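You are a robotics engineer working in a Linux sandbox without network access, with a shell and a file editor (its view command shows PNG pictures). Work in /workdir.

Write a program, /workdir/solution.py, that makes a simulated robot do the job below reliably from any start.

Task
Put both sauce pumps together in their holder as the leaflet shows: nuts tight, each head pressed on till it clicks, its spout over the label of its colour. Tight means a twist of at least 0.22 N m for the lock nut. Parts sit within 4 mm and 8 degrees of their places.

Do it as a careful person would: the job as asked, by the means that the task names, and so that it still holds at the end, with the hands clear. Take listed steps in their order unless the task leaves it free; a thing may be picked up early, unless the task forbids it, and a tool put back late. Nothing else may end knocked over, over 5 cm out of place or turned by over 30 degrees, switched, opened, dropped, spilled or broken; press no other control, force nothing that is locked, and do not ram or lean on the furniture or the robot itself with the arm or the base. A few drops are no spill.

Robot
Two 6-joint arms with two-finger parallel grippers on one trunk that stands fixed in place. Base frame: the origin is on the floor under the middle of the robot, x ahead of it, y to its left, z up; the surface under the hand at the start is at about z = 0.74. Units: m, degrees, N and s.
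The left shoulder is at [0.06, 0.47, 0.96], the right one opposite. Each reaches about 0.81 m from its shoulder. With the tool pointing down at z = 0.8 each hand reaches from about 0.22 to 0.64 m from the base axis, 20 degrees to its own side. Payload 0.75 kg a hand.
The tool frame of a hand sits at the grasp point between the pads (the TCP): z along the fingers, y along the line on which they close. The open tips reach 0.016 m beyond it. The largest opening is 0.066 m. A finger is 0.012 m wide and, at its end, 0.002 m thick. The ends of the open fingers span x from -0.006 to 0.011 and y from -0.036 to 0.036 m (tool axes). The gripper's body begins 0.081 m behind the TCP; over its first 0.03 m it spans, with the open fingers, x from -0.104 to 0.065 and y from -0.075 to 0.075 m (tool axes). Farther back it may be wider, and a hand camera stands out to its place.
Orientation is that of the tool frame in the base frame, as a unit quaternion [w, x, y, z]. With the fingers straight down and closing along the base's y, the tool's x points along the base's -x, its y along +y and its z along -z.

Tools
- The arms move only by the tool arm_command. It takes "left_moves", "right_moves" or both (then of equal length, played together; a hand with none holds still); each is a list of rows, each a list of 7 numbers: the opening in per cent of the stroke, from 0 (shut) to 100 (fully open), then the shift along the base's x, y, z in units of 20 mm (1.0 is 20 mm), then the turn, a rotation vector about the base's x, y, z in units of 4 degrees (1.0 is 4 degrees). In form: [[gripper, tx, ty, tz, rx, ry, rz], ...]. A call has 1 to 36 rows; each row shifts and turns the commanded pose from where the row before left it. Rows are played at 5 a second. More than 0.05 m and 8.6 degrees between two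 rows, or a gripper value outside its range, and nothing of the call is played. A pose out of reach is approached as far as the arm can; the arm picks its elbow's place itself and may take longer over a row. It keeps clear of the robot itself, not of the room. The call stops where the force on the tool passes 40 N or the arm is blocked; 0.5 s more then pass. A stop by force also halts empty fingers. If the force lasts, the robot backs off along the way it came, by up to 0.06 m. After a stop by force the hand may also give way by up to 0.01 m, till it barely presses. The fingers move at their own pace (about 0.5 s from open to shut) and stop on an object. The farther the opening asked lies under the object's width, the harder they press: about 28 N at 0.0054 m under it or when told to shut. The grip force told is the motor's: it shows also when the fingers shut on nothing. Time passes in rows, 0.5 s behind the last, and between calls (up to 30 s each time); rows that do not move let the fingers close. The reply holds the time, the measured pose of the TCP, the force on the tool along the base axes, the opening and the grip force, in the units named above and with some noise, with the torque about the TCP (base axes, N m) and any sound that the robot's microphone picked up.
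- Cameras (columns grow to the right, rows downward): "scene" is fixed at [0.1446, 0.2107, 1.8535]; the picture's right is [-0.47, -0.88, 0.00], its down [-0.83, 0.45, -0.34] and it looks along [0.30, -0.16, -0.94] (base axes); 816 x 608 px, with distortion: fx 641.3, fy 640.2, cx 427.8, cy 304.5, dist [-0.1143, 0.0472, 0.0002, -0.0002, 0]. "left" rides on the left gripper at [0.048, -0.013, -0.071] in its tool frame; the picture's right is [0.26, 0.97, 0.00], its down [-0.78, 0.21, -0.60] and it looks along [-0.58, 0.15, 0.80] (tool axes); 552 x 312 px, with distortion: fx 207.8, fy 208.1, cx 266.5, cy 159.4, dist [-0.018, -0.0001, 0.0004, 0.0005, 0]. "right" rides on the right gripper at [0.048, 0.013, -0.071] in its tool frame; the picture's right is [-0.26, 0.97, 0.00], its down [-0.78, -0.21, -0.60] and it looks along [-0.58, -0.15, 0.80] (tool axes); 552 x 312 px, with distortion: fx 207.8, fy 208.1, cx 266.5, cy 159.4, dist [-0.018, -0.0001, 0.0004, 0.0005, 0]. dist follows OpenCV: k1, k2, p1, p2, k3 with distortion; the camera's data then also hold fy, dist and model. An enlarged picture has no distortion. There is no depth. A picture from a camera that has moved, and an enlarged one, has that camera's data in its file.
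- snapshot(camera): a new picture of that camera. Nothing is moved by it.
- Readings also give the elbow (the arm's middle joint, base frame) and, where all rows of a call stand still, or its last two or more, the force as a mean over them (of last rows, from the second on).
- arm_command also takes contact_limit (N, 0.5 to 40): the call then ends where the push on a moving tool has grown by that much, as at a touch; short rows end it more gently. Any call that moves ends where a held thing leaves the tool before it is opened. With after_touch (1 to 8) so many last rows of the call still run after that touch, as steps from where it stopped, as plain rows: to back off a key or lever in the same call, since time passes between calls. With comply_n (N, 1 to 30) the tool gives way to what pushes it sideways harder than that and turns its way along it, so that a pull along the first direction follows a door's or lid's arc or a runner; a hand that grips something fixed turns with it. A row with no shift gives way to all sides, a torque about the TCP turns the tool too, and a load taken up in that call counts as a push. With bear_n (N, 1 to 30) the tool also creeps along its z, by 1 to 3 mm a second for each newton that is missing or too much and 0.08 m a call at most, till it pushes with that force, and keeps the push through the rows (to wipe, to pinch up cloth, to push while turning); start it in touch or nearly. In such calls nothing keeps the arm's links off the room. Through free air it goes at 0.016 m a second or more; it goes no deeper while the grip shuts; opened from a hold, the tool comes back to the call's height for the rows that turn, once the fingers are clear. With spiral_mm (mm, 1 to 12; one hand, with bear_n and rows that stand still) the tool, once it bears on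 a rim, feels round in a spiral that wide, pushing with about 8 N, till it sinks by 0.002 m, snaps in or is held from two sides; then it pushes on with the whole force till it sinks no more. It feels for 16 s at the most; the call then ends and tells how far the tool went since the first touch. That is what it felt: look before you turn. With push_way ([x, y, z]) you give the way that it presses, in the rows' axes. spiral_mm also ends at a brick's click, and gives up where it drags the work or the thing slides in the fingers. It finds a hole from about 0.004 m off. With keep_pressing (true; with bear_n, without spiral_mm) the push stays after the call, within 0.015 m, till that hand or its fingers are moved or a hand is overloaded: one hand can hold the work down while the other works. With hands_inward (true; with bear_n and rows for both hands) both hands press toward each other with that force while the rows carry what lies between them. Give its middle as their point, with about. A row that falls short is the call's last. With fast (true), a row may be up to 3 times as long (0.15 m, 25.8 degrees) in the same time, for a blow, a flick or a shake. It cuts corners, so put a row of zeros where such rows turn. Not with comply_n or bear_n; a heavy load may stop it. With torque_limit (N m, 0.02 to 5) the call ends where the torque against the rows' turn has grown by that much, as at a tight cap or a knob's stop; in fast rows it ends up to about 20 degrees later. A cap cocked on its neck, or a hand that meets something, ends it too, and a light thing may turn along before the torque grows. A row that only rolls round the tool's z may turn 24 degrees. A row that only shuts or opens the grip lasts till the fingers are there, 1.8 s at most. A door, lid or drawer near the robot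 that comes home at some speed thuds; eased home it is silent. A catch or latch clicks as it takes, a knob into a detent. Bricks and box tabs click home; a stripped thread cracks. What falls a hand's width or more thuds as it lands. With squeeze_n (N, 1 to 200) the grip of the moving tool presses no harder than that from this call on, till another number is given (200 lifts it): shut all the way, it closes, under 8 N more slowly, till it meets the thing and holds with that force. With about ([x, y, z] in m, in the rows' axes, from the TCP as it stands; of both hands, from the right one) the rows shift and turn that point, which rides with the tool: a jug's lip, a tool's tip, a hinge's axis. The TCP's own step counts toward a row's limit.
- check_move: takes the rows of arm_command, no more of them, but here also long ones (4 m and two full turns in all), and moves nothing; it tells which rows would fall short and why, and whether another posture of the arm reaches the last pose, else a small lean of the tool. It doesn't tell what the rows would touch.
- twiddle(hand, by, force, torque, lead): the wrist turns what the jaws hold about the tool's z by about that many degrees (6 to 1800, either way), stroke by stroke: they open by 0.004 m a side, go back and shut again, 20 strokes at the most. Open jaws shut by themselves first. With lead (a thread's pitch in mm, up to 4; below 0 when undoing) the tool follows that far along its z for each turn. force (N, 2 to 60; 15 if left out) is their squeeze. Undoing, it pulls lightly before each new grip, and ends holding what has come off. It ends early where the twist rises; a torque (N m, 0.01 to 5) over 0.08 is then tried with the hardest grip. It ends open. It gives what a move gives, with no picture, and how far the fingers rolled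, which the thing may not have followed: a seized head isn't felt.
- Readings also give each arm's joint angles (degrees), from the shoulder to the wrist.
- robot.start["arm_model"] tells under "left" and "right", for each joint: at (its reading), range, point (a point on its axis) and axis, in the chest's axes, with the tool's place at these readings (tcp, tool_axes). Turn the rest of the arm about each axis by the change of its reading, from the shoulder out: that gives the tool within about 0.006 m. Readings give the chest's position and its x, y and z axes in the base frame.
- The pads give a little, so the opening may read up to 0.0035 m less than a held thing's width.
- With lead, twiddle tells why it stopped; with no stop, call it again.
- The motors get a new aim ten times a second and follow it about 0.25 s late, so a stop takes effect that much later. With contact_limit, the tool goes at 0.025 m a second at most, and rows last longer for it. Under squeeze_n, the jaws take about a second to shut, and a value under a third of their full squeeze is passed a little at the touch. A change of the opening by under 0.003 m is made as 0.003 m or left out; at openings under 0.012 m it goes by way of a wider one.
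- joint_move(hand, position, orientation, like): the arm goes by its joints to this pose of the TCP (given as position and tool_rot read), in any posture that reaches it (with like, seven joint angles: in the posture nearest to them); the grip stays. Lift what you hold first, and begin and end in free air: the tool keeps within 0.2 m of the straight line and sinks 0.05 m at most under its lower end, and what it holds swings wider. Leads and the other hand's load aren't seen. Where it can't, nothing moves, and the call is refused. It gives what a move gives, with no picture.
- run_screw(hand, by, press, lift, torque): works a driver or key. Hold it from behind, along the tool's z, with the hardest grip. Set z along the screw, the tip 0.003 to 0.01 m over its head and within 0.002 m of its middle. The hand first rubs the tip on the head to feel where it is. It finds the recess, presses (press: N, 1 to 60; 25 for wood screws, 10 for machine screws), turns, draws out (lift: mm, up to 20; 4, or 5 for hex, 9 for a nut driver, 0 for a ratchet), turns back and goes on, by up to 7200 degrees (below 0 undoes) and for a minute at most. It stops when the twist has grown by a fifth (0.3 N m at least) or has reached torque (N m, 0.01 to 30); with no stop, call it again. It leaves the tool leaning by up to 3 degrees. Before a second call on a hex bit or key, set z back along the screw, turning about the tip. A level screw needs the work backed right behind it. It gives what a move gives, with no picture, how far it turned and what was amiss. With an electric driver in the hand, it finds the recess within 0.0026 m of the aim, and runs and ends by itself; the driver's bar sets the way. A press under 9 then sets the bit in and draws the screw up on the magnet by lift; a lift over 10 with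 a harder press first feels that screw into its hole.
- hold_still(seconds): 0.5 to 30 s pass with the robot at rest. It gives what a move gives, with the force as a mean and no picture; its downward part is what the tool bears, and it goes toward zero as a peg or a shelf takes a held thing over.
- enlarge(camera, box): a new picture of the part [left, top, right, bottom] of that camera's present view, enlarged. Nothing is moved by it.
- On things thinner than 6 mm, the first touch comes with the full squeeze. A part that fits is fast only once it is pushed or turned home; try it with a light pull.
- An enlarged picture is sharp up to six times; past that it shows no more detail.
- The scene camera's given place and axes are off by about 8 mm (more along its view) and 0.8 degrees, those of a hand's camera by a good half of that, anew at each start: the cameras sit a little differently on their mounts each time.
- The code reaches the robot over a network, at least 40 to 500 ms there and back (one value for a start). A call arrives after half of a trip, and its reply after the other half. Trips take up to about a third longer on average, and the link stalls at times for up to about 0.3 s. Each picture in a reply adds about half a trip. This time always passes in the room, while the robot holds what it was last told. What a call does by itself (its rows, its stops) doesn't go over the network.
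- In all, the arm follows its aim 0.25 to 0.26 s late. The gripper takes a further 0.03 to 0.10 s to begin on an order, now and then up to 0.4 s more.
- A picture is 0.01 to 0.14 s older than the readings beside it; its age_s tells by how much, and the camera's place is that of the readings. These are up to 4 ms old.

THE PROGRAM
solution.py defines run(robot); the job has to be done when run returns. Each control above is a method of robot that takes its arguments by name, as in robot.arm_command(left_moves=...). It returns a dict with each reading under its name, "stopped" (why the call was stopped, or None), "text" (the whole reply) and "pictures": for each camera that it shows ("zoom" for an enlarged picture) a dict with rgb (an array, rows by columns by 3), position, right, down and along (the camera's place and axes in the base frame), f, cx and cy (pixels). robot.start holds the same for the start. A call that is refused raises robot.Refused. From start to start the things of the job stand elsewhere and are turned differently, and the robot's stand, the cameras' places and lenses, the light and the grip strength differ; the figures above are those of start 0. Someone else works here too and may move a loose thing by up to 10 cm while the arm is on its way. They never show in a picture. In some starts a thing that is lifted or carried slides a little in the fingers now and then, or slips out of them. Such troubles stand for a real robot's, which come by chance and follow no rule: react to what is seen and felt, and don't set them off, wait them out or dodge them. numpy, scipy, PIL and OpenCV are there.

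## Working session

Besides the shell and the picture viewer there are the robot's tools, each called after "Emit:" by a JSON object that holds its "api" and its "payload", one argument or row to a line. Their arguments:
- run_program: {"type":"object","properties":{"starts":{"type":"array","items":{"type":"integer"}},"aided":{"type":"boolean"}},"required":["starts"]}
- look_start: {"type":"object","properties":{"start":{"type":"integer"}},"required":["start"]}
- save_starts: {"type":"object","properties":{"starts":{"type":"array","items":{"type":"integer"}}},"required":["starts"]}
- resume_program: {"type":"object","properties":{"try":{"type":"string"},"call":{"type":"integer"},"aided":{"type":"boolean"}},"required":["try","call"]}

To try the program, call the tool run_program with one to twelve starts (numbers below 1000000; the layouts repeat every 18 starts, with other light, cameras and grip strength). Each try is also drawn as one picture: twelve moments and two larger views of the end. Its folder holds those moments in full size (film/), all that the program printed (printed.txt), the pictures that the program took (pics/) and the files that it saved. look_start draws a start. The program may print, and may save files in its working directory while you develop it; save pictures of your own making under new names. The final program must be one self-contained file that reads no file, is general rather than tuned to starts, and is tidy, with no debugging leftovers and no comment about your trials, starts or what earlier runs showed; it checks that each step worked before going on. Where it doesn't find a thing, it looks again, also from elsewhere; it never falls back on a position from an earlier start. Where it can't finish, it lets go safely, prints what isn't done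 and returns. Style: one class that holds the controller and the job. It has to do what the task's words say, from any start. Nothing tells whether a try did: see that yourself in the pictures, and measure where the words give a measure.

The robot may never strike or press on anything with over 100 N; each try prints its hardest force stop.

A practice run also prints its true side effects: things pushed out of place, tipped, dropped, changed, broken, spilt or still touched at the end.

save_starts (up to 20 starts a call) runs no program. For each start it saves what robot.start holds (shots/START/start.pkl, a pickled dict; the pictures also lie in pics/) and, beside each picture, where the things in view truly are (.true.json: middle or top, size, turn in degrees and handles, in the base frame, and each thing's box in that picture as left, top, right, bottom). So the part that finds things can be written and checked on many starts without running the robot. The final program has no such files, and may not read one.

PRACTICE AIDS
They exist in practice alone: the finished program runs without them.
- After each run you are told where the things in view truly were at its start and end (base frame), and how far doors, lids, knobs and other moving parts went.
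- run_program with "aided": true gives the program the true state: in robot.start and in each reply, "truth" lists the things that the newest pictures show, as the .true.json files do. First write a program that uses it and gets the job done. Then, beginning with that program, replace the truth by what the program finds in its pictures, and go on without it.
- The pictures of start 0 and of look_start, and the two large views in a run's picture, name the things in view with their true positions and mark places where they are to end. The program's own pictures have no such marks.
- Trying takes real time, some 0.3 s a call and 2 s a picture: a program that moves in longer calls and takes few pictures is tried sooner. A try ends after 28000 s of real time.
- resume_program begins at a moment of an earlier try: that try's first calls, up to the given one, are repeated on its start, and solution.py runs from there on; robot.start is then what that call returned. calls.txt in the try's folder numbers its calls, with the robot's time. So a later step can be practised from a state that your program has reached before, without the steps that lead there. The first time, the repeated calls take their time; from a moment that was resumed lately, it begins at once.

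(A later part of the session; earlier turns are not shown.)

```bash
cd /workdir; cat src/d_ctl.py
```

```text
# ---------------------------------------------------------------- how each part is handled

def way(guide, mouth, release, bed, rest, height, depth, gape, widths, play, tilts=(25, 20, 30, 35, 40),
        squeeze=200, grasp=.0012, fit=.001):
    """A part meets its guide at the height mouth, is let go at release and ends at rest on its bed.

    It is gripped at its own height, depth beyond the TCP, and then parts the fingers by widths.
    Once in place it has some play: across, up, in tilt and in spin."""
    return Record(guide=guide, mouth=mouth, travel=mouth - release, bed=bed, rest=rest, height=height, depth=depth,
                  gape=gape, widths=widths, play=np.array(play) * [.001, .001, DEG, DEG], tilts=np.array(tilts) * DEG,
                  squeeze=squeeze, grasp=grasp, fit=fit)


HEAD = way('plunger', .1, .092, 'plunger', .0905, .019, .012, .056, (.031, .041), (.6, 1.5, 2.5, 4), (30, 25, 35, 40), fit=.0007)
WAYS = {
    'jar': way('holder', .095, .012, 'holder', .012, .102, .004, .02, (.0008, .006), (1.1, .2, .15, 1.2),
               (20, 10, 30, 40, 50), grasp=.0015, fit=.0015),
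    'cover': way('jar', .11, .099, 'jar', .101, .023, .01, .06, (.036, .044), (.8, .2, .15, 1)),
    'barrel': way('cover', .031, -.08, 'cover', -.0855, .1215, .008, .056, (.036, .043), (.5, .3, .2, 0),
                  (25, 20, 30, 35, 40, 45)),
    'ball': way('barrel', .126, .126, 'barrel', .003, .008, .0155, .03, (.011, .0175), (.5, .5, 0, 0), (0, 10, 20),
                squeeze=10, grasp=.0006, fit=.0015),
    'spring': way('barrel', .126, .098, 'barrel', .028, .05, .008, .04, (.018, .027), (.5, .5, .3, 0),
                  squeeze=6, grasp=.0008, fit=.0007),
    'plunger': way('barrel', .126, .09, 'barrel', .088, .06, .006, .026, (.006, .012), (.3, 1, 1, 0)),
    'nut': way('plunger', .079, .022, 'cover', .0295, .016, .01, .066, (.046, .054), (.5, .7, .4, 0), fit=.0007),
    'collar': way('plunger', .1, .048, 'plunger', .043, .009, .0145, .04, (.017, .024), (.4, .7, .7, 0),
                  grasp=.0008, fit=.0007),
    'red head': HEAD,
    'yellow head': HEAD,
}
STEPS = ('jar', 'cover', 'barrel', 'ball', 'spring', 'plunger', 'nut', 'collar', 'head')
SEARCH_ORDER = ('jar', 'cover', 'barrel', 'nut', 'ball', 'collar', 'red head', 'yellow head', 'plunger', 'spring')
PITCH, NUT_SEAT, TWIST = .003, .0205, .34
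PRESSES = (4, 8, 12, 15, 18, 21, 24, 26.5, 29, 31, 33, 35)
SPOUT_WAY, SPOUT_ASIDE = -np.pi / 2, 45 * DEG
HOLDER_MIDDLE = (0, -.014, 0)
FACES = ([(np.array([x, -.0615 * side, .07]), side * np.pi / 2) for x in np.arange(-.1, .11, .02) for side in (-1, 1)]
         + [(np.array([-.122 * side, y, .07]), (1 - side) * np.pi / 2) for y in (-.053, -.04, .04, .053) for side in (-1, 1)])
WALLS = ([((x, y, .088), np.pi / 2) for x in (-.1145, 0, .1145) for y in (-.025, 0, .025)]
         + [((x, y, .088), 0.) for x in (-.08, -.06, -.04, .04, .06, .08) for y in (-.054, .054)])

# How far a thing may unexpectedly have moved: across, up, in tilt and in spin.
SLIDE = (.003, .005, 4 * DEG, 3 * DEG)
STILL = (.0005, .0005, 1 * DEG, .5 * DEG)
NUDGE = (.002, .0005, .3 * DEG, 2 * DEG)
STUCK = (.002, .006, 2.5 * DEG, 3 * DEG)

REACH = .598
STRAY = np.square([.0015] * 3 + [.3 * DEG] * 3)
SAGGING = [1, 2, 4]
FINEST_STEP = np.array([.015, .03, .05, .08, .06, .15]) * DEG
PAD = np.array([.002, 0, 0])
WORKTOP = (.22, .72, -.62, .62)
SURVEY = ((.24, .47, 1.03, 0, 0), (.25, .27, 1.03, -15, 0), (.27, .16, 1.02, 60, 5), (.36, .10, 1.02, 55, 18),
          (.40, .16, 1.03, 25, 12), (.44, .30, 1.01, 20, 28), (.42, .38, 1.03, -5, 10), (.36, .22, 1.02, -65, 5))
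SURVEY_SHIFTS = (0., .03, -.03)


# ---------------------------------------------------------------- the controller and the job

class PumpFitter:
    """Sees, moves and does the job. A step that goes wrong raises RuntimeError and is tried again."""

    def __init__(self, robot):
        self.robot = robot
        self.doubt = np.zeros((0, 0))
        self.things, self.pumps, self.done, self.sounds = [], [], [], ''
        self.arms = self.left, self.right = self.new_arm('left', 1), self.new_arm('right', -1)
        self.read(robot.start)

    # ------------------------------------------------------------ what is known, and how well

    def new_slot(self, sigmas):
        first = len(self.doubt)
        self.doubt = block_diag(self.doubt, np.diag(np.square(sigmas)))
        return np.arange(first, len(self.doubt))

    def new_arm(self, name, side):
        start = self.robot.start
        given, picture = start['arm_model'][name], start['pictures'][name]
        chest = pose(start['chest position'], Rotation.from_matrix(np.array(start['chest axes']).T).as_matrix())
        tool = chest @ pose(given['tcp'], Rotation.from_matrix(np.array(given['tool_axes']).T).as_matrix())
        rest, mount = np.array(given['at'])[JOINTS] * DEG, inv(tool) @ camera_pose(picture)
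        return Record(kind='arm', name=name, side=side, tool=tool, rest=rest, q=rest, lens=picture, given_mount=mount,
                      points=apply(chest, np.array(given['point'])[JOINTS]),
                      axes=unit(np.array(given['axis'])[JOINTS] @ chest[:3, :3].T),
                      offsets=np.zeros(6), offset_slot=self.new_slot([2.2 * DEG] * 6),
                      sag=np.zeros(6), sag_slot=self.new_slot([.2 * DEG] * 3),
                      mount=mount, mount_slot=self.new_slot([.003, .003, .008] + [.5 * DEG] * 3),
                      stray=np.eye(4), stray_slot=self.new_slot(np.sqrt(STRAY)),
                      lag=np.zeros(6), width=.066, opening=.066, load=None, taken_at=None)

    def new_thing(self, kind, shape=None):
        """A thing's pose T is taken in the frame of what it is on: an arm, another thing or None for the base."""
        thing = Record(kind=kind, shape=shape or MODELS[kind], T=np.eye(4), on=None, slot=self.new_slot([0] * 6),
                       lost=True, home=None)
        self.things.append(thing)
        return thing

    def reset(self, slot, variances, keep=0.):
        self.doubt[slot] *= keep
        self.doubt[:, slot] *= keep
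        self.doubt[slot, slot] += variances

    def suppose(self, thing, T, slack, on=None):
        """Take the thing to be at T, give or take slack, whatever was known of it."""
        thing.T, thing.on, thing.lost = inv(self.where(on)) @ T, on, False
        self.loosen(thing, slack, 0.)

    def loosen(self, thing, slack, keep=1.):
        across, up, tilt, spin = slack
        self.reset(thing.slot, np.square([across, across, up, tilt, tilt, spin * bool(thing.shape.period)]), keep)

    def jostle(self, pump, keep=.6):
        """The holder may have been nudged, and the parts in it may have moved within their play."""
        self.loosen(self.holder, (.0007, .0001, .03 * DEG, .3 * DEG))
        for part in pump.parts.values():
            if part.home is not None:
                if 'head' in part.kind:
                    part.home = pose(part.home[:3, 3], yaw=bearing(part.T[:, 0]))
                part.T = between(part.home, part.T, keep)
                self.loosen(part, np.sqrt(1 - keep ** 2) * WAYS[part.kind].play, keep)

    def forget_stray(self, arm, keep=0.):
        """The part of an arm's error that no constant explains fades as its posture changes."""
        arm.stray = small(keep * gap(arm.stray, np.eye(4)))
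        self.reset(arm.stray_slot, (1 - keep ** 2) * STRAY, keep)

    def remember(self):
        return self.doubt.copy(), [(item, dict(vars(item))) for item in (*self.arms, *self.things)]

    def recall(self, memory):
        self.doubt = memory[0].copy()
        for item, state in memory[1]:
            vars(item).update(state)

    def correct(self, change):
        for arm in self.arms:
            arm.offsets = arm.offsets + change[arm.offset_slot]
            arm.sag = arm.sag + change[arm.sag_slot] @ np.eye(6)[SAGGING]
            arm.mount = arm.mount @ small(change[arm.mount_slot])
            arm.stray = arm.stray @ small(change[arm.stray_slot])
        for thing in self.things:
            thing.T = thing.T @ small(change[thing.slot])

    def bias(self, arm, q):
        return arm.offsets + arm.sag * loads(arm, q)

    def tool(self, arm, q=None):
        """Where the tool truly is."""
        q = arm.q if q is None else q
        return chain(arm, q + self.bias(arm, q))[0] @ arm.stray

    def where(self, item):
        if item is None:
            return np.eye(4)
        return self.tool(item) if item.kind == 'arm' else self.where(item.on) @ item.T

    def tool_sway(self, arm, q, pivot):
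        """How the tool's pose, taken about pivot, depends on all the unknowns."""
        T, points, axes = chain(arm, q + self.bias(arm, q))
        J = np.zeros((6, len(self.doubt)))
        J[:, arm.offset_slot] = jacobian(points, axes, pivot)
        J[:, arm.sag_slot] = (J[:, arm.offset_slot] * loads(arm, q))[:, SAGGING]
        J[:, arm.stray_slot] = lever(T, pivot)
        return J

    def seen_sway(self, view, thing, pivot):
        """The same for a thing's pose as the view shows it."""
        J = -self.tool_sway(view.arm, view.q, pivot)
        J[:, view.arm.mount_slot] = -lever(view.T, pivot)
        while thing is not None and thing.kind != 'arm':
            J[:, thing.slot] = lever(self.where(thing), pivot)
            thing = thing.on
        return J if thing is None else J + self.tool_sway(thing, thing.q, pivot)

    # ------------------------------------------------------------ seeing

    def other(self, arm):
        return self.left if arm is self.right else self.right

    def photograph(self, arm, points=None, finest=.00018):
        """A picture by the arm's camera, enlarged round the points if there are any."""
        lens = arm.lens
        size = np.array(lens['rgb'].shape[1::-1], float)
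        low, high = np.zeros(2), size
        if points is not None:
            c = apply(inv(self.tool(arm) @ arm.mount), points)
            slope = np.clip(c[:, :2] / np.maximum(c[:, 2:], .01), -1.4, 1.4)
            uv = lens['f'] * slope * (1 + lens['dist'][0] * norm(slope)[:, None] ** 2) + [lens['cx'], lens['cy']]
            share = max((np.ptp(uv, axis=0) / size).max(), finest * lens['f'] / max(np.median(c[:, 2]), .01), 1 / 6)
            half = size * min(share, 1) / 2
            middle = np.clip((uv.min(0) + uv.max(0)) / 2, half, size - half)
            low, high = middle - half, middle + half
        reply = self.robot.enlarge(camera=arm.name, box=[int(round(v)) for v in (*low, *high)])
        view = new_view(reply['pictures']['zoom'])
        self.moved(arm, solve(arm, view.T @ inv(arm.given_mount), arm.q))
        view.arm, view.q = arm, arm.q
        self.place_view(view)
        for hand in self.arms:
            for corners in finger_hulls(hand.width):
                blank_out(view, apply(self.tool(hand), corners), .0006 if hand is arm else .002)
        return view

    def place_view(self, view):
        view.T = self.tool(view.arm, view.q) @ view.arm.mount
        return view

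    def bodies(self, but=()):
        return [(thing.shape, self.where(thing)) for thing in self.things
                if not thing.lost and all(thing is not other for other in but)]

    def measure(self, view, thing):
        """Fit the thing in the view, within what is known of both."""
        T, eye = self.where(thing), self.place_view(view).T[:3, 3]
        floor = thing.shape.sunk - 1e-6 if thing.on is None else -1.
        P, _ = edges(thing.shape, T, eye, floor=floor)
        if not len(P):
            return None
        others = [(shape, F) for shape, F in self.bodies([thing]) if in_the_way(shape, F, P, eye)]
        P = P[unhidden(P, eye, others)]
        if len(P) < 12:
            return None
        pivot, size, rough = P.mean(0), norm(P - P.mean(0)).max() + .001, thing.shape.rough
        J, ray = self.seen_sway(view, thing, pivot), pivot - eye
        blur = block_diag(np.outer(ray, ray) * (.004 + .7 * rough / size) ** 2 + np.eye(3) * rough ** 2,
                          np.eye(3) * (rough / size + .001) ** 2)
        before = J @ self.doubt @ J.T + blur
        view = softened(view) if thing.shape.wiry else view
        result = fit(view, lambda M: edges(thing.shape, M @ T, eye, others, floor), pivot, before)
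        if result is None or result.count < 12 or result.surprise > 5:
            return None
        result.support /= thing.shape.plain
        result.J, result.before, result.merit = J, before, result.support - .006 * result.surprise ** 2
        return result

    def sight(self, view, thing, loose=None, slack=None):
        """Fit the thing in the view and learn from a good fit. Gives the share of its edges that show.

        Where the fit is doubtful, try also whether the thing loose has moved by as much as slack."""
        result = self.measure(view, thing)
        if loose is not None and (result is None or result.merit < .88):
            known = self.doubt.copy()
            self.loosen(loose, slack)
            if thing.on is not view.arm:
                self.reset(view.arm.stray_slot, 2 * STRAY, 1.)
            moved = self.measure(view, thing)
            if moved and moved.count >= 20 and moved.merit > max(result.merit + .05 if result else 0, SEEN):
                log('      moved', thing.kind, result and (round(float(result.support), 2), round(float(result.surprise), 1)))
                result = moved
            else:
                self.doubt = known
        self.last_fit = result
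        if result is None:
            return 0.
        if result.support >= SEEN:
            gain = np.linalg.solve(result.before, result.J @ self.doubt).T
            self.correct(gain @ result.step)
            self.doubt -= gain @ (result.before - result.spread) @ gain.T
        return result.support

    def look(self, arm, things, points=None, slack=None):
        """Take a picture of the things and fit them. Tells of each whether it was seen.

        With slack, the last of them may be that far from where it is thought to be."""
        if points is None:
            points = np.concatenate([self.points_of(thing) for thing in things])
        view = self.view = self.photograph(arm, widened(points, .012))
        seen = []
        for thing in things:
            if slack is not None and thing is things[-1]:
                doubt = thing, slack
            elif thing.on is not None and thing.on.kind == 'arm':
                doubt = thing, SLIDE if thing.on is arm or thing.kind == 'spring' else STILL
            else:
                doubt = thing if thing.on is None else self.holder, NUDGE
            before = self.where(thing)  # log
            seen.append(self.sight(view, thing, *doubt) >= SEEN)
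            log_look(self, arm, thing, before)
        save(self, view)
        return seen

    def points_of(self, thing):
        return apply(self.where(thing), shape_points(thing.shape))

    def find_mount(self, arm):
        """Learn where the camera sits from the outline of its own fingers."""
        fingers = self.new_thing('fingers', fingers_model(arm.width))
        fingers.on = arm
        for points in (None, self.points_of(fingers)):
            view = self.photograph(arm, points)
            view.blind = bordered(0 * view.blind)
            level = np.percentile(view.image.max(2), 75)
            view.image = np.minimum(view.image, .5 * level) * 200 / level
            self.sight(view, fingers)
        self.things.pop()

    # ------------------------------------------------------------ moving

    def moved(self, arm, q):
        self.forget_stray(arm, np.exp(-norm((q - arm.q)[:5]) / (50 * DEG)))
        arm.lag, arm.q = arm.lag - (q - arm.q), q

    def read(self, reply):
        """Take in a reply. Position, orientation and joint angles are each rounded, so use all three."""
        weights = np.r_[[1 / .00005] * 3, [1 / (.035 * DEG)] * 9]
        for arm in self.arms:
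            w, *xyz = reply[arm.name + '_tool_rot']
            T = pose(reply[arm.name + '_position'], Rotation.from_quat([*xyz, w]).as_matrix())
            q = np.array(reply[arm.name + '_joint angles'])[JOINTS] * DEG
            F, points, axes = chain(arm, q)
            J = np.r_[jacobian(points, axes, F[:3, 3]), np.eye(6)] * weights[:, None]
            self.moved(arm, q + np.linalg.lstsq(J, np.r_[gap(T, F), np.zeros(6)] * weights, rcond=None)[0])
            arm.width = reply[arm.name + '_grip_width']
        self.stop = reply.get('stopped') or ''
        self.twist = {arm.name: reply[arm.name + '_wrist_torque'][2] for arm in self.arms}
        self.sounds += ' '.join(text for text in reply.get('text', '').splitlines() if text.startswith('heard'))
        log_reply(self, reply)

    def joints_for(self, arm, G, q):
        """The readings at which the tool is truly at G."""
        true = solve(arm, G @ inv(arm.stray), q + self.bias(arm, q))
        return true - self.bias(arm, true - self.bias(arm, q))

    def play(self, arm, aims, rest=1, **options):
        """Lead the arm's command through the joint angles aims."""
        rows, last = [], command(arm, arm.q + arm.lag)
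        grip = float(np.clip(arm.opening / .066 * 100, 0, 100))
        for q in aims:
            T = command(arm, q)
            step, last = gap(T, last), T
            n = int(max(norm(step[:3]) / .048, norm(step[3:]) / (8.3 * DEG))) + 1
            rows += [[grip, *(step[:3] / .02 / n).tolist(), *(step[3:] / (4 * DEG) / n).tolist()]] * n
        rows += [[grip, 0, 0, 0, 0, 0, 0]] * rest
        if len(aims):
            arm.lag = aims[-1] - arm.q
        for first in range(0, len(rows), 36):
            self.read(self.robot.arm_command(**{arm.name + '_moves': rows[first:first + 36]}, **options))
            if self.stop:
                arm.lag = np.zeros(6)
                break
        part = arm.load
        if part is not None and arm.width < WAYS[part.kind].widths[0]:
            part.T, part.on, part.lost, arm.load = self.where(part), None, True, None
            raise RuntimeError(f'the {part.kind} slipped out of the fingers')

    def path_to(self, arm, goal, q, pace, least=4):
        """Joint angles along the straight way from q to the true tool pose goal, easing in and out."""
        T, path = self.tool(arm, q), [q]
        miss = gap(goal, T)
        for s in eased(max(least, int(1.5 * max(norm(miss[:3]), norm(miss[3:]) * .3) / pace) + 1)):
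            path.append(self.joints_for(arm, between(T, goal, s), path[-1]))
        return path[1:]

    def follow(self, arm, path, trust=1., resume=2, **options):
        """Take the joints along the path, going on where a held thing has only slid in the fingers.

        A joint moves only when its command leads it by its friction band, so the command is given
        that lead on the way and loses it at the end. What the joints then fall short by is put
        down to the lead, as far as trust says; it has to be 0 where something may be touched."""
        path = np.array([arm.q, *path])
        path = np.where(abs(path - arm.q).max(0) > FINEST_STEP, path, arm.q)
        aims, lead = [], arm.lag
        for before, q in zip(path, path[1:]):
            sense = np.sign(q - before) * (abs(q - before) > 1e-6)
            new = np.where(sense != 0, sense * friction(arm, q), lead)
            if norm(new - lead) > DEG and norm(q - before) < 2 * DEG:
                aims.append(before + new)
            lead = new
            aims.append(q + lead)
        self.play(arm, aims + [q + lead, q + lead, q], rest=0, **options)
        arm.lag = arm.lag * (1 - trust * (abs(path - path[0]).max(0) > 0))
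        if 'left the tool' in self.stop and resume:
            self.play(arm, [], rest=2)
            self.follow(arm, path[norm(path - arm.q).argmin():], trust, resume - 1, **options)

    def glide(self, arm, *goals, pace=.04, **options):
        """Go straight from one true tool pose to the next."""
        path = [arm.q]
        for goal in goals:
            path += self.path_to(arm, goal, path[-1], pace)
        self.follow(arm, path[1:], **options)

    def approach(self, arm, G, height=.005, **options):
        """Come down to G with each joint from the same side as ever, so that its errors repeat."""
        q = self.joints_for(arm, G, arm.q)
        high = self.joints_for(arm, raised(G, height), q)
        sense = np.where(abs(q - high) > 10 * DEG * height, np.sign(q - high), 1)
        back = high - sense * .3 * DEG
        high = np.where(sense * (q - high) < 0, q, high)
        path = [arm.q + (back - arm.q) * s for s in (.3, .8, 1)] + [back + (high - back) * s for s in (.5, 1)]
        self.follow(arm, path + [high + (q - high) * s for s in (.35, .7, .9, 1)], **options)

    def settle_at(self, arm, goal, across, up, tip=np.eye(4)):
        """Bring the tool to goal() till its point tip is off by less than so much across and up."""
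        for tries in range(7):
            miss = gap(goal() @ tip, self.tool(arm) @ tip)
            if max(norm(miss[:2]) / across, abs(miss[2]) / up, norm(miss[3:]) / DEG) < 1 + .15 * max(tries - 3, 0):
                break
            self.approach(arm, goal(), trust=max(.8 - .2 * tries, .4))

    def bear(self, arm, q, force, point):
        """Command the soft joints so far beyond q that the tool, held there, pushes at point with force."""
        _, points, axes = chain(arm, q + self.bias(arm, q))
        first, last = arm.q + arm.lag, q + force @ jacobian(points, axes, point)[:3] / STIFFNESS
        self.play(arm, [first + (last - first) * s for s in eased(4 + int(norm(last - first) / (3 * DEG)))], rest=2)

    def set_grip(self, arm, opening, **options):
        """Open or shut the fingers and wait till they rest."""
        arm.opening = opening
        self.play(arm, [], rest=3 + 3 * (options.get('squeeze_n', 200) < 200), **options)
        for _ in range(4 * (opening == 0)):
            before = arm.width
            self.play(arm, [])
            if abs(arm.width - before) < .0004:
                break

    # ------------------------------------------------------------ ways through the room

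    def radial(self, arm, point):
        return bearing(point - arm.points[1])

    def room(self, arm, G, width=None, bodies=None):
        """How near the hand at G, with what it holds, comes to anything."""
        points = [hand_points(round(arm.opening if width is None else width, 3))]
        if arm.load is not None:
            points.append(apply(arm.load.T, shape_points(arm.load.shape)))
        return clearance(apply(G, np.concatenate(points)), self.bodies([arm.load]) if bodies is None else bodies)

    def strain(self, arm, G):
        """A cost that grows as G nears the end of the arm's reach, or twists or straightens its wrist."""
        far, bend = stretch(arm, G), wrist_bend(arm, G)
        twist = wrap(facing(G) - self.radial(arm, G[:3, 3]))
        return ((max(far - .56, .25 - far, 0) / .03) ** 2 + 100 * (far > REACH)
                + (twist / (60 * DEG)) ** 2 + (twist / (85 * DEG)) ** 8
                + (max(.08 - bend[0], 0) / .04) ** 2 + (max(.32 - norm(bend), 0) / .08) ** 2)

    def within_reach(self, arm, G):
        out = apply(G, [0, 0, -.2]) - arm.points[1]
        return pose(-unit(out * [1, 1, 0]) * 1.1 * max(norm(out) - REACH, 0)) @ G

    def travel(self, arm, G):
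        """Go to G, over whatever is in the way."""
        F, bodies = self.tool(arm), self.bodies([arm.load])
        n = 2 + int(norm(gap(G, F) * [1, 1, 1, .2, .2, .2]) / .02)
        wanted = [(s, min(.025, .02 * n * min(s, 1 - s))) for s in np.arange(1, n) / n]
        ends = [F, G]
        for z in np.arange(min(F[2, 3], G[2, 3]), 1.13, .015):
            ends = [self.within_reach(arm, raised(T, max(z - T[2, 3], 0))) for T in (F, G)]
            if all(self.room(arm, between(*ends, s), bodies=bodies) > least for s, least in wanted):
                break
        self.glide(arm, *[T for T, near in zip(ends, (F, G)) if norm(gap(T, near)) > .002], G)
        if self.stop:
            raise RuntimeError(f'the {arm.name} arm was stopped on its way')

    def rise(self, arm, height, **options):
        self.glide(arm, self.within_reach(arm, raised(self.tool(arm), height)), **options)

    def park(self, arm):
        G = aimed((.33, .40 * arm.side, 1.04), 0, 10 * DEG)
        if norm(gap(G, self.tool(arm))[:3]) > .03:
            self.travel(arm, G)

    def watch(self, arm, point, across, slopes=(15, 25, 35), distance=.3):
        """Have the arm's camera look at point, as nearly at right angles to the bearing across as may be."""
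        bodies, options = self.bodies([self.other(arm).load]), []
        for yaw in self.radial(arm, point) + np.arange(-50, 51, 10) * DEG:
            for slope in np.array(slopes) * DEG:
                eye = point + distance * (UP * np.sin(slope) - heading(yaw) * np.cos(slope))
                G = aimed(eye, yaw, 55 * DEG - slope) @ pose(-arm.mount[:3, 3])
                ray = point + UP * .005 + np.outer(np.linspace(.15, .6, 10), eye - point)
                cost = self.strain(arm, G) + 4 * np.cos(yaw - across) ** 2 + slope
                cost += max(.03 - clearance(ray, bodies), 0) / .01 + 100 * (self.room(arm, G, .066, bodies) < .025)
                options.append((cost, G))
        G = best(options)
        if norm(gap(G, self.tool(arm)) * [1, 1, 1, .2, .2, .2]) > .02:
            arm.opening = .066
            self.travel(arm, G)
```

```bash
cd /workdir; cat src/e_job.py; sed -n 1,330p src/e2_job.py
```

```text
    # ------------------------------------------------------------ finding the things

    def survey(self, arms, shift=0.):
        """Pictures of the worktop from many places, all of them shifted by so much."""
        views = []
        for arm in arms:
            self.park(self.other(arm))
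            for x, y, z, yaw, tilt in SURVEY:
                self.travel(arm, aimed((x + shift, (y + shift) * arm.side, z), -(yaw * DEG + 5 * shift) * arm.side, tilt * DEG))
                views.append(self.photograph(arm))
            self.park(arm)
        return views

    def study(self, views, thing):
        """Fit the thing in pictures taken earlier. Gives its supports in those that show it."""
        supports = []
        for view in views:
            if shows(view, project(self.place_view(view), self.points_of(thing))).mean() > .25:
                self.forget_stray(view.arm)
                supports.append(self.sight(view, thing))
                self.forget_stray(view.arm)
        return np.array(supports)

    def find_holder(self, views):
        holder, area = self.holder, (.32, .58, -.11, .15) if self.holder.home is None else (.29, .68, -.2, .19)
        holder.lost = True
        central = sorted(views, key=lambda view: -shows(view, project(view, spots('', .1, .8, 24)[0][1] + (.45, .03, 0))).sum())
        guesses = [(merit, T, view) for view in central[:4] for merit, T in scan([self.place_view(view)], holder.shape, area, TABLE)[:1]]
        before, options = self.remember(), []
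        for _, T, first in sorted(guesses, key=lambda guess: -guess[0]):
            order = sorted(views, key=lambda view: (view.arm is not first.arm, norm(view.q - first.q)))
            for yaw in (0, np.pi):
                self.recall(before)
                self.suppose(holder, T @ pose(yaw=yaw), (.02, .0005, .001, 5 * DEG))
                supports = self.study(order, holder)
                front = matched([self.place_view(view) for view in views], DRIP_TRAY, holder.T, others=self.bodies(), unseen=.4)
                log('holder', supports, front, holder.T[:3, 3] * 1000, bearing(holder.T[:, 0]) / DEG)
                if (supports >= SEEN).sum() >= 2:
                    options.append((-supports.mean() - .7 * front[0], self.remember()))
            if any(cost < -1.15 for cost, _ in options):
                break
        self.recall(best(options) if options else before)

    def find_parts(self, kind, views, area):
        """Look through the views for the lost parts of that kind."""
        lost = [part for part in self.parts[kind] if part.lost]
        shape, outside = MODELS[kind], shape_points(MODELS[kind])
        guesses = scan([self.place_view(view) for view in views], shape, area, TRAY - .001, self.bodies()) if lost else []
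        for part in lost:
            part.shape = shape
            before, options = self.remember(), []
            free = [T for _, T in guesses if clearance(apply(T, outside), self.bodies()) > -.004
                    and clearance(apply(T, (outside + outside.mean(0)) / 2), self.bodies()) > .002]
            for T in free[:5]:
                self.recall(before)
                sure = on_tray(views, shape, T)
                self.suppose(part, raised(T, .001 if sure else -.002), (.004, .0004 if sure else .0025, .2 * DEG, 5 * DEG))
                supports = self.study(sorted(views, key=lambda view: norm(view.T[:3, 3] - T[:3, 3])), part)
                colour = tinted([self.place_view(view) for view in views], shape.spots, part.T)[0]
                score = np.sort(supports)[-4:].sum() / np.clip(len(supports), 2, 4) * min(1, colour / .5)
                log(kind, supports, 'colour %.2f score %.2f' % (colour, score), part.T[:3, 3] * 1000, sure)
                if score > SEEN:
                    options.append((-score - .15 * sure, self.remember()))
                if score > .75 and sure:
                    break
            self.recall(best(options) if options else before)

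    def read_labels(self, views):
        """Tell the pumps by their labels. Where these don't show they are as in the leaflet: red on the left."""
        fronts = [view for view in views if apply(inv(self.holder.T), self.place_view(view).T[:3, 3])[1] < -.1]
        redness = {x: tinted(fronts, [('red', P)], self.holder.T)[0] - tinted(fronts, [('yellow', P)], self.holder.T)[0]
                   for x, P in LABELS.items()}
        log('labels', redness)
        red = .06 if redness[.06] > redness[-.06] + .2 else -.06
        self.pumps = [Record(x=x, colour='red' if x == red else 'yellow', parts={}) for x in LABELS]

    def find_all(self):
        for arm in self.arms:
            self.park(arm)
        for arm in self.arms:
            self.find_mount(arm)
        self.holder = self.new_thing('holder')
        self.parts = {kind: [self.new_thing(kind) for _ in range(1 if 'head' in kind else 2)] for kind in SEARCH_ORDER}
        for shift in SURVEY_SHIFTS:
            views = self.survey(self.arms, shift)
            if self.holder.lost:
                self.find_holder(views)
            for kind in SEARCH_ORDER:
                arm = self.arm_for(kind)
                area = (.26, .65, *sorted((.1 * arm.side, .57 * arm.side)))
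                self.find_parts(kind, [view for view in views if view.arm is arm], WORKTOP if shift else area)
            missing = sorted({thing.kind for thing in self.things if thing.lost})
            if not missing:
                self.holder.home = self.holder.T
                self.read_labels(views)
                return views
        raise RuntimeError('not found: ' + ', '.join(missing))

    def find_again(self, part):
        """Look for a lost part, first round its last place. Tells whether it was found."""
        x, y = part.T[:2, 3]
        near = (x - .13, x + .13, y - .13, y + .13)
        for arms, shift, area in (([self.left if y > 0 else self.right], 0., near), (self.arms, SURVEY_SHIFTS[1], WORKTOP)):
            if part.lost:
                self.find_parts(part.kind, self.survey(arms, shift), area)
        return not part.lost

    def check_holder(self, arm):
        """Have the arm see that the holder is where it is thought to be, or else find it again."""
        self.park(self.other(arm))
        self.watch(arm, self.holder.T[:3, 3] + UP * .1, self.radial(arm, self.holder.T[:3, 3]) + np.pi / 2)
        if self.look(arm, [self.holder], slack=(.008, .0005, .1 * DEG, 4 * DEG))[0]:
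            return
        for shift in SURVEY_SHIFTS:
            self.find_holder(self.survey([arm], shift))
            if not self.holder.lost:
                return
        raise RuntimeError('the holder was not found again')

    # ------------------------------------------------------------ bringing the holder within reach

    def overreach(self, T, limit):
        """How far the pockets of the holder at T lie beyond that distance from the shoulders."""
        pockets = apply(T, [(pump.x, 0, 0) for pump in self.pumps])
        return max(0, *(norm((pockets - arm.points[1])[:, :2]).max() - limit for arm in self.arms))

    def shove(self, arms, shift, lift=0.):
        """Move the hands, and the holder with them, by shift with just the force that this takes."""
        starts, way = [self.tool(arm) for arm in arms], unit(shift)
        forces, made = np.full(len(arms), 2 / len(arms)), np.zeros((len(arms), 3))
        for _ in range(40):
            ahead = min((made @ way).min() + .01, norm(shift))
            for arm, start, force in zip(arms, starts, forces):
                G = pose(ahead * way) @ start
                self.bear(arm, self.joints_for(arm, G, arm.q), force * way + lift * UP, G[:3, 3])
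            made = np.array([(self.tool(arm) - start)[:3, 3] for arm, start in zip(arms, starts)])
            forces += 80 * (ahead - made @ way)
            log('   shove', forces, made.ravel() * 1000, [self.reply[arm.name + '_force'] for arm in arms])
            if (made @ way).min() > norm(shift) - .005 or forces.sum() > 20 or self.stop:
                break
        for arm in arms:
            self.bear(arm, arm.q, np.zeros(3), self.tool(arm)[:3, 3])
        return made.mean(0) * [1, 1, 0]

    def holder_moved(self, arm, shift):
        self.suppose(self.holder, pose(shift) @ self.holder.T, (.008, .0003, .03 * DEG, 5 * DEG))
        self.look(arm, [self.holder])
        self.check_holder(self.other(arm))

    def draw_holder_near(self, views):
        """Pull the holder by a wall, no farther than it takes for both arms to reach both pockets."""
        holder = self.holder
        steps = np.arange(-.3, .3, .006)
        grid = np.stack(np.meshgrid(steps, steps, [.006]), -1).reshape(-1, 3) + holder.T[:3, 3]
        trays = grid[tinted([self.place_view(view) for view in views], spots('blue', 0, 0, 1), np.eye(4), grid) > .35]
        taken = np.concatenate([trays, *(self.points_of(thing) for thing in self.things if thing is not holder)])
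        steps = np.arange(-.12, .121, .008)
        shifts = np.stack(np.meshgrid(steps, steps, [0.]), -1).reshape(-1, 3)
        for _ in range(2):
            if not self.overreach(holder.T, .692):
                return
            ranked = sorted(shifts, key=lambda shift: norm(shift) + 5 * self.overreach(pose(shift) @ holder.T, .675))
            least = min(.012, clearance(taken, [(holder.shape, holder.T)]))
            shift = next(shift for shift in ranked if self.points_of(holder)[:, 0].min() + shift[0] > .26 or shift[0] > -.001
                         if all(clearance(taken - s * shift, [(holder.shape, holder.T)]) > least - .001 for s in (.5, 1)))
            if norm(shift) < .01:
                return
            options = []
            for arm in self.arms:
                for point, along in WALLS:
                    for yaw, tilt in product((along, along + np.pi), np.array([25, 35, 45]) * DEG):
                        hold = aimed(point, yaw, tilt, .004)
                        G, lever_arm = holder.T @ hold, holder.T[:3, :3] @ point
                        cost = self.strain(arm, raised(G, .03)) + self.strain(arm, pose(shift) @ G) + tilt
                        cost += (np.cross(lever_arm, unit(shift))[2] / .015) ** 2 - 20 * lever_arm @ unit(shift)
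                        cost += 100 * (self.room(arm, pose(shift) @ G, .05, self.bodies([holder])) < .015)
                        options.append((cost, (arm, hold)))
            arm, hold = best(options)
            log('drag', shift * 1000, arm.name, hold[:3, 3] * 1000, 'least', least, min(o[0] for o in options))
            self.park(self.other(arm))
            arm.opening = .05
            self.travel(arm, raised(holder.T @ hold, .04))
            self.look(arm, [holder])
            self.glide(arm, raised(holder.T @ hold, .006))
            self.settle_at(arm, lambda: holder.T @ hold, .002, .004)
            self.set_grip(arm, 0, squeeze_n=200)
            made = self.shove([arm], shift, lift=4) if .01 < arm.width < .03 else np.zeros(3)
            self.set_grip(arm, .05)
            self.rise(arm, .06)
            before = holder.T[:3, 3]
            self.holder_moved(arm, made)
            log('dragged', made * 1000, (holder.T[:3, 3] - before) * 1000, gap(holder.T, holder.home) * S)

    def touch_for(self, arm, push):
        """The best tool pose, in the holder's frame, for pushing it with shut fingers on the arm's own side, after its cost."""
        way, others, options = self.holder.T[:3, :3].T @ unit(push), self.bodies([self.holder]), [(100, None)]
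        outward = np.cross(UP, way) * arm.side
        for point, inward in FACES:
            squarely, aside = heading(inward) @ way, (point - HOLDER_MIDDLE) @ outward
            if squarely < .6 or aside < .012:
                continue
            for swerve, tilt in product(np.arange(-50, 51, 20) * DEG, np.array([50, 60, 70]) * DEG):
                touch = aimed(point, inward + swerve, tilt, .0183) @ pose(-PAD)
                if ((apply(touch, hand_points(0.)) - HOLDER_MIDDLE) @ outward).min() > .005:
                    G = self.holder.T @ touch
                    cost = self.strain(arm, G) + self.strain(arm, pose(push) @ G) + tilt + 6 * (1 - squarely)
                    options.append((cost + ((aside - .07) / .04) ** 2 + 100 * (self.room(arm, G, 0., others) < .015), touch))
        return min(options, key=lambda option: option[0])

    def plan_push(self, shift):
        """The part of shift that the two hands can best push the holder by, and where they touch it."""
        options = []
        for aside in np.arange(-42, 43, 6) * DEG:
            push = turn(UP * aside) @ shift * np.cos(aside)
            costs, touches = zip(*[self.touch_for(arm, push) for arm in self.arms])
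            if max(costs) < 50:
                options.append((sum(costs) + (norm(shift - push) / .015) ** 2, (push, touches)))
        if not options:
            raise RuntimeError('the holder cannot be pushed back')
        log('  touch', best(options)[0] * 1000, [T[:3, 3] * 1000 for T in best(options)[1]], min(o[0] for o in options))
        return best(options)

    def push_holder_back(self):
        """Push the holder with both hands till it stands near where it stood."""
        holder = self.holder
        for _ in range(3):
            shift = (apply(holder.home, HOLDER_MIDDLE) - apply(holder.T, HOLDER_MIDDLE)) * [1, 1, 0]
            if norm(shift) < .035:
                return
            log('push back', shift * 1000)
            push, touches = self.plan_push(shift)
            back = -unit(push)
            for arm in self.arms:
                self.park(arm)
            for arm, touch in zip(self.arms, touches):
                arm.opening = .066
                self.travel(arm, pose(.035 * back) @ holder.T @ touch)
                self.look(arm, [holder])
                arm.opening = 0
                self.glide(arm, pose(.002 * back) @ holder.T @ touch, pace=.01, trust=0)
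            made = self.shove(self.arms, push)
            for arm in self.arms:
                self.glide(arm, pose(.035 * back) @ self.tool(arm))
                self.set_grip(arm, .066)
            self.holder_moved(self.right, made)
            log('pushed', made * 1000, gap(holder.T, holder.home) * S)
        raise RuntimeError('the holder could not be pushed back')

    # ------------------------------------------------------------ taking a part

    def arm_for(self, kind):
        return self.left if kind in ('jar', 'cover') else self.right

    def grasp(self, kind, yaw, tilt):
        """The tool pose, in a round part's frame, that has the part between the middles of the pads."""
        return aimed(UP * WAYS[kind].height, yaw, tilt, WAYS[kind].depth) @ pose(-PAD)

    def holds(self, kind):
        """Tool poses, in the part's frame, at which it may be taken, each with a cost."""
        way, yaws = WAYS[kind], np.arange(0, 360, 10) * DEG
        if kind == 'jar':
            return [(3 * abs(tilt - way.tilts[0]), pose(yaw=yaw) @ aimed((0, side, way.height), 0, tilt, way.depth))
                    for yaw, side, tilt in product(yaws[::9], (-.0443, .0443), way.tilts)]
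        return [(3 * abs(tilt - way.tilts[0]), self.grasp(kind, yaw, tilt))
                for yaw, tilt in product(yaws, way.tilts) if 'head' not in kind or abs(wrap(yaw, np.pi)) < SPOUT_ASIDE]

    def placing(self, arm, kind, pump, hold, known):
        """The best turn for setting a part in with that hold, after its cost. Costs are kept in known."""
        way, seat, options = WAYS[kind], self.seat(kind, pump), []
        others = self.bodies([arm.load, self.holder, *pump.parts.values()])
        for yaw in np.arange(0, 360, 90 if kind in ('jar', 'cover') else 10) * DEG:
            G = seat @ pose(yaw=yaw) @ hold
            key = tuple(np.round(G[:3] * 500).astype(int).flat)
            if key not in known:
                known[key] = max(self.strain(arm, raised(G, .014)), self.strain(arm, raised(G, -way.travel)))
                if known[key] < 120:
                    near = clearance(apply(raised(G, -way.travel), hand_points(way.gape)), others)
                    known[key] += (max(.02 - near, 0) / .006) ** 2
            left_to_turn = abs(wrap(yaw - SPOUT_WAY)) if 'head' in kind else 0
            options.append((known[key] + min(5 * left_to_turn, .6) + .2 * left_to_turn, yaw))
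        return min(options)

    def choose_hold(self, arm, parts, pump, attempt=0):
        """The handiest of the parts and the hold for it. Later attempts lean to other holds."""
        options, known, chance = [], {}, np.random.default_rng(attempt)
        for part in parts:
            way, others = WAYS[part.kind], self.bodies([part, *(pump.parts.values() if self.over_seat(part, pump) else ())])
            for cost, hold in self.holds(part.kind):
                G = part.T @ hold
                cost += max(self.strain(arm, G), self.strain(arm, raised(G, .04))) + min(attempt, 2) * .4 * chance.random()
                if cost < 20:
                    near = min(self.room(arm, raised(G, up), way.gape, others) for up in (0, .03))
                    cost += (max(.015 - near, 0) / .005) ** 2
                    cost += self.placing(arm, part.kind, pump, hold, known)[0] if part.kind != 'ball' else 8 * lean(-hold)
                    options += [(cost, (part, hold))] * bool(near > .002)
        if not options:
            raise RuntimeError(f'the {parts[0].kind} is out of reach')
        log('  hold cost %.1f tilt %.0f' % (min(o[0] for o in options), 180 - lean(best(options)[1]) / DEG))
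        return best(options)

    def over_seat(self, part, pump):
        return norm(gap(self.where(part), self.seat(part.kind, pump))[:2]) < .02

    def confirm(self, arm, part, close=False):
        """See that the part still stands where the hand is going."""
        memory = self.remember()
        seen = self.look(arm, [part])[0]
        colour = tinted([self.view], part.shape.spots, part.T)[0]
        log('      colour %.2f' % colour)
        if not (seen or colour > .5 if close else seen and colour > .25):
            self.recall(memory)
            part.lost = True
            raise RuntimeError(f'the {part.kind} is not where it was')

    def find_coils(self, arm, spring):
        """From near by a spring shows its wire. Find where that begins."""
        view, options = self.photograph(arm, widened(self.points_of(spring), .012)), []
        for phase in np.arange(16) * np.pi / 8:
            spring.shape = spring_model(phase)
            result = self.measure(view, spring)
            options.append((-result.merit if result else 0, phase))
        log('      coils', np.array([o[0] for o in options]))
        spring.phase = best(options)
        spring.shape = spring_model(spring.phase)

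    def pick(self, arm, part, hold, pump):
        way = WAYS[part.kind]

        def goal(height=0.):
            return raised(part.T @ hold, height)
        arm.opening = way.gape
        self.travel(arm, self.within_reach(arm, goal(.04)))
        self.loosen(part, (.002, 0, 0, 2 * DEG))
        if part.kind == 'spring':
            self.find_coils(arm, part)
        self.confirm(arm, part)
        self.glide(arm, goal(.02), goal(.008))
        self.confirm(arm, part, close=True)
        higher = 0.
        for _ in range(4):
            self.settle_at(arm, lambda: goal(higher), way.grasp, 2 * way.grasp)
            self.set_grip(arm, 0, squeeze_n=way.squeeze)
            log('  shut', arm.width, self.reply[arm.name + '_finger_force'], gap(self.tool(arm), goal()) * S)
            on_its_cup = part.kind == 'ball' and arm.width > way.widths[1]
            if not on_its_cup:
                break
            higher = gap(self.tool(arm), goal())[2] + .0016
            self.set_grip(arm, way.gape)
        if not way.widths[0] < arm.width < way.widths[1]:
            raise RuntimeError(f'the fingers missed the {part.kind}')
        arm.load, arm.taken_at = part, self.tool(arm)
        self.suppose(part, part.T, (.0015, .001, 2 * DEG, 2 * DEG), arm)
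        if part.kind == 'spring':
            part.shape = spring_model(part.phase, held=True)
            self.loosen(part, (.0015, 0, 2 * DEG, 0))
        self.lift_clear(arm, pump)
        self.look(arm, [part])
        if part.kind == 'ball':
            middle, known = apply(part.T, UP * .008), {}
            frames = [pose(middle, aimed(middle, 0, tilt * DEG)[:3, :3].T) @ pose(UP * -.008) for tilt in (25, 30, 35, 40)]
            part.T = best((self.placing(arm, 'ball', pump, inv(T), known)[0] - 3 * lean(T), T) for T in frames)
            self.loosen(part, (.001, .001, 0, 0), 0.)

    def lift_clear(self, arm, pump):
        """Lift the held part straight off its stand, or out of the pump."""
        part = arm.load
        depth = gap(self.seat(part.kind, pump), self.where(part))[2]
        self.rise(arm, max(depth + .018, .005) if self.over_seat(part, pump) else .035, pace=.015)

    # ------------------------------------------------------------ setting it in

    def member(self, name, pump):
        return self.holder if name == 'holder' else pump.parts[name]

    def seat(self, kind, pump, height=0.):
        """The upright pose of a part at that height over the place where it meets its guide."""
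        way = WAYS[kind]
        T = self.where(self.member(way.guide, pump)) @ pose((pump.x * (kind == 'jar'), 0, 0))
        top = .1 if way.guide == 'plunger' else way.mouth
        return pose(apply(T, UP * (top + min(height, 0))) + UP * (way.mouth - top + max(height, 0)), yaw=bearing(T[:, 0]))

    def look_at_joint(self, arm, part, pump, slack=None):
        """Fit the part together with what it goes on. Tells whether its guide was seen, and whether it was."""
        guide, kind = self.member(WAYS[part.kind].guide, pump), part.kind
        below = [pump.parts.get('nut', pump.parts['barrel'])] if guide.kind == 'plunger' else [self.holder] * (kind == 'cover')
        below = [thing for thing in below if thing is not part]
        rim = spots('', .06 if kind in ('jar', 'cover') else .024, -.07 if guide.kind == 'plunger' and below else -.025)[0][1]
        points = np.r_[self.points_of(part), apply(self.seat(kind, pump), rim)]
        points = points[points[:, 2] >= points[-1, 2] - .001 - .07 * (kind in ('nut', 'collar'))]
        if part.on is arm:
            return self.look(arm, [part, *below, guide], points)[::-1][::len(below) + 1]
        return self.look(arm, [*below, guide, part], points, slack)[-2:]

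    def bring(self, arm, part, pump, attempt):
        """Carry the held part over its seat. Gives the tool pose as a function of its height over it."""
        yaw = self.placing(arm, part.kind, pump, inv(part.T), {})[1]

        def goal(height):
            return self.seat(part.kind, pump, height) @ pose(yaw=yaw) @ inv(part.T)
        aside = (0, 0, 30 * DEG, -30 * DEG)[attempt % 4]
        self.watch(self.other(arm), self.seat(part.kind, pump, .01)[:3, 3], facing(goal(0)) + aside)
        self.travel(arm, self.within_reach(arm, goal(.018)))
        return goal

    def line_up(self, arm, part, pump, goal):
        way = WAYS[part.kind]
        self.jostle(pump)
        for _ in range(3):
            self.loosen(part, (.0005, .0007, .5 * DEG, .5 * DEG))
            known = goal(0)
            guide_seen, part_seen = np.any([self.look_at_joint(eye, part, pump) for eye in (arm, self.other(arm))], 0)
            if not guide_seen:
                self.rise(arm, .03)
                self.check_holder(self.other(arm))
            if not (guide_seen and part_seen):
                raise RuntimeError(f'the {part.kind} or the {way.guide} under it could not be seen')
            change = gap(goal(0) @ part.T, known @ part.T)
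            self.settle_at(arm, lambda: goal(.005), way.fit, .0025, part.T)
            log('  off', gap(self.tool(arm) @ part.T, goal(.005) @ part.T) * S, 'change', change * S)
            if norm(change[:3]) < 2.5 * way.fit:
                break

    def offset(self, part, pump):
        """How far the part is aside of its way into the pump, and how deep it is in."""
        T = self.where(part)
        depth = gap(self.seat(part.kind, pump), T)[2]
        return norm(gap(self.seat(part.kind, pump, -depth), T)[:2]), depth

    def enter(self, arm, part, pump, goal):
        """Lower the part in stages, so that it is never pressed hard on a rim."""
        way, soft = WAYS[part.kind], part.kind == 'spring'
        stages = sorted({min(depth, way.travel) for depth in ((.005, .014, 1) if soft else (.009, .025, 1))} - {0})
        for depth in stages:
            if depth == stages[0]:
                self.rise(arm, self.offset(part, pump)[1] - depth, pace=.015, trust=0)
            else:
                self.glide(arm, goal(-depth), pace=.015, trust=0)
            if depth < .02:
                self.loosen(part, (.0007, .001, 1 * DEG, .5 * DEG))
                self.look_at_joint(self.other(arm), part, pump)
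            elif self.offset(part, pump)[1] < depth - .006:
                arm.lag = arm.lag / 2
                self.glide(arm, goal(-depth), pace=.015, trust=0)
            aside, reached = self.offset(part, pump)
            log('  enter %.0f' % (1000 * depth), gap(self.where(part), self.seat(part.kind, pump)) * S, self.reply[arm.name + '_force'])
            least = max(depth - .012, -.001 if 'head' in part.kind else .001 if soft else .002)
            if reached < least or soft and depth < .02 and aside > .0028:
                raise RuntimeError(f'the {part.kind} caught on the {way.guide}')
```

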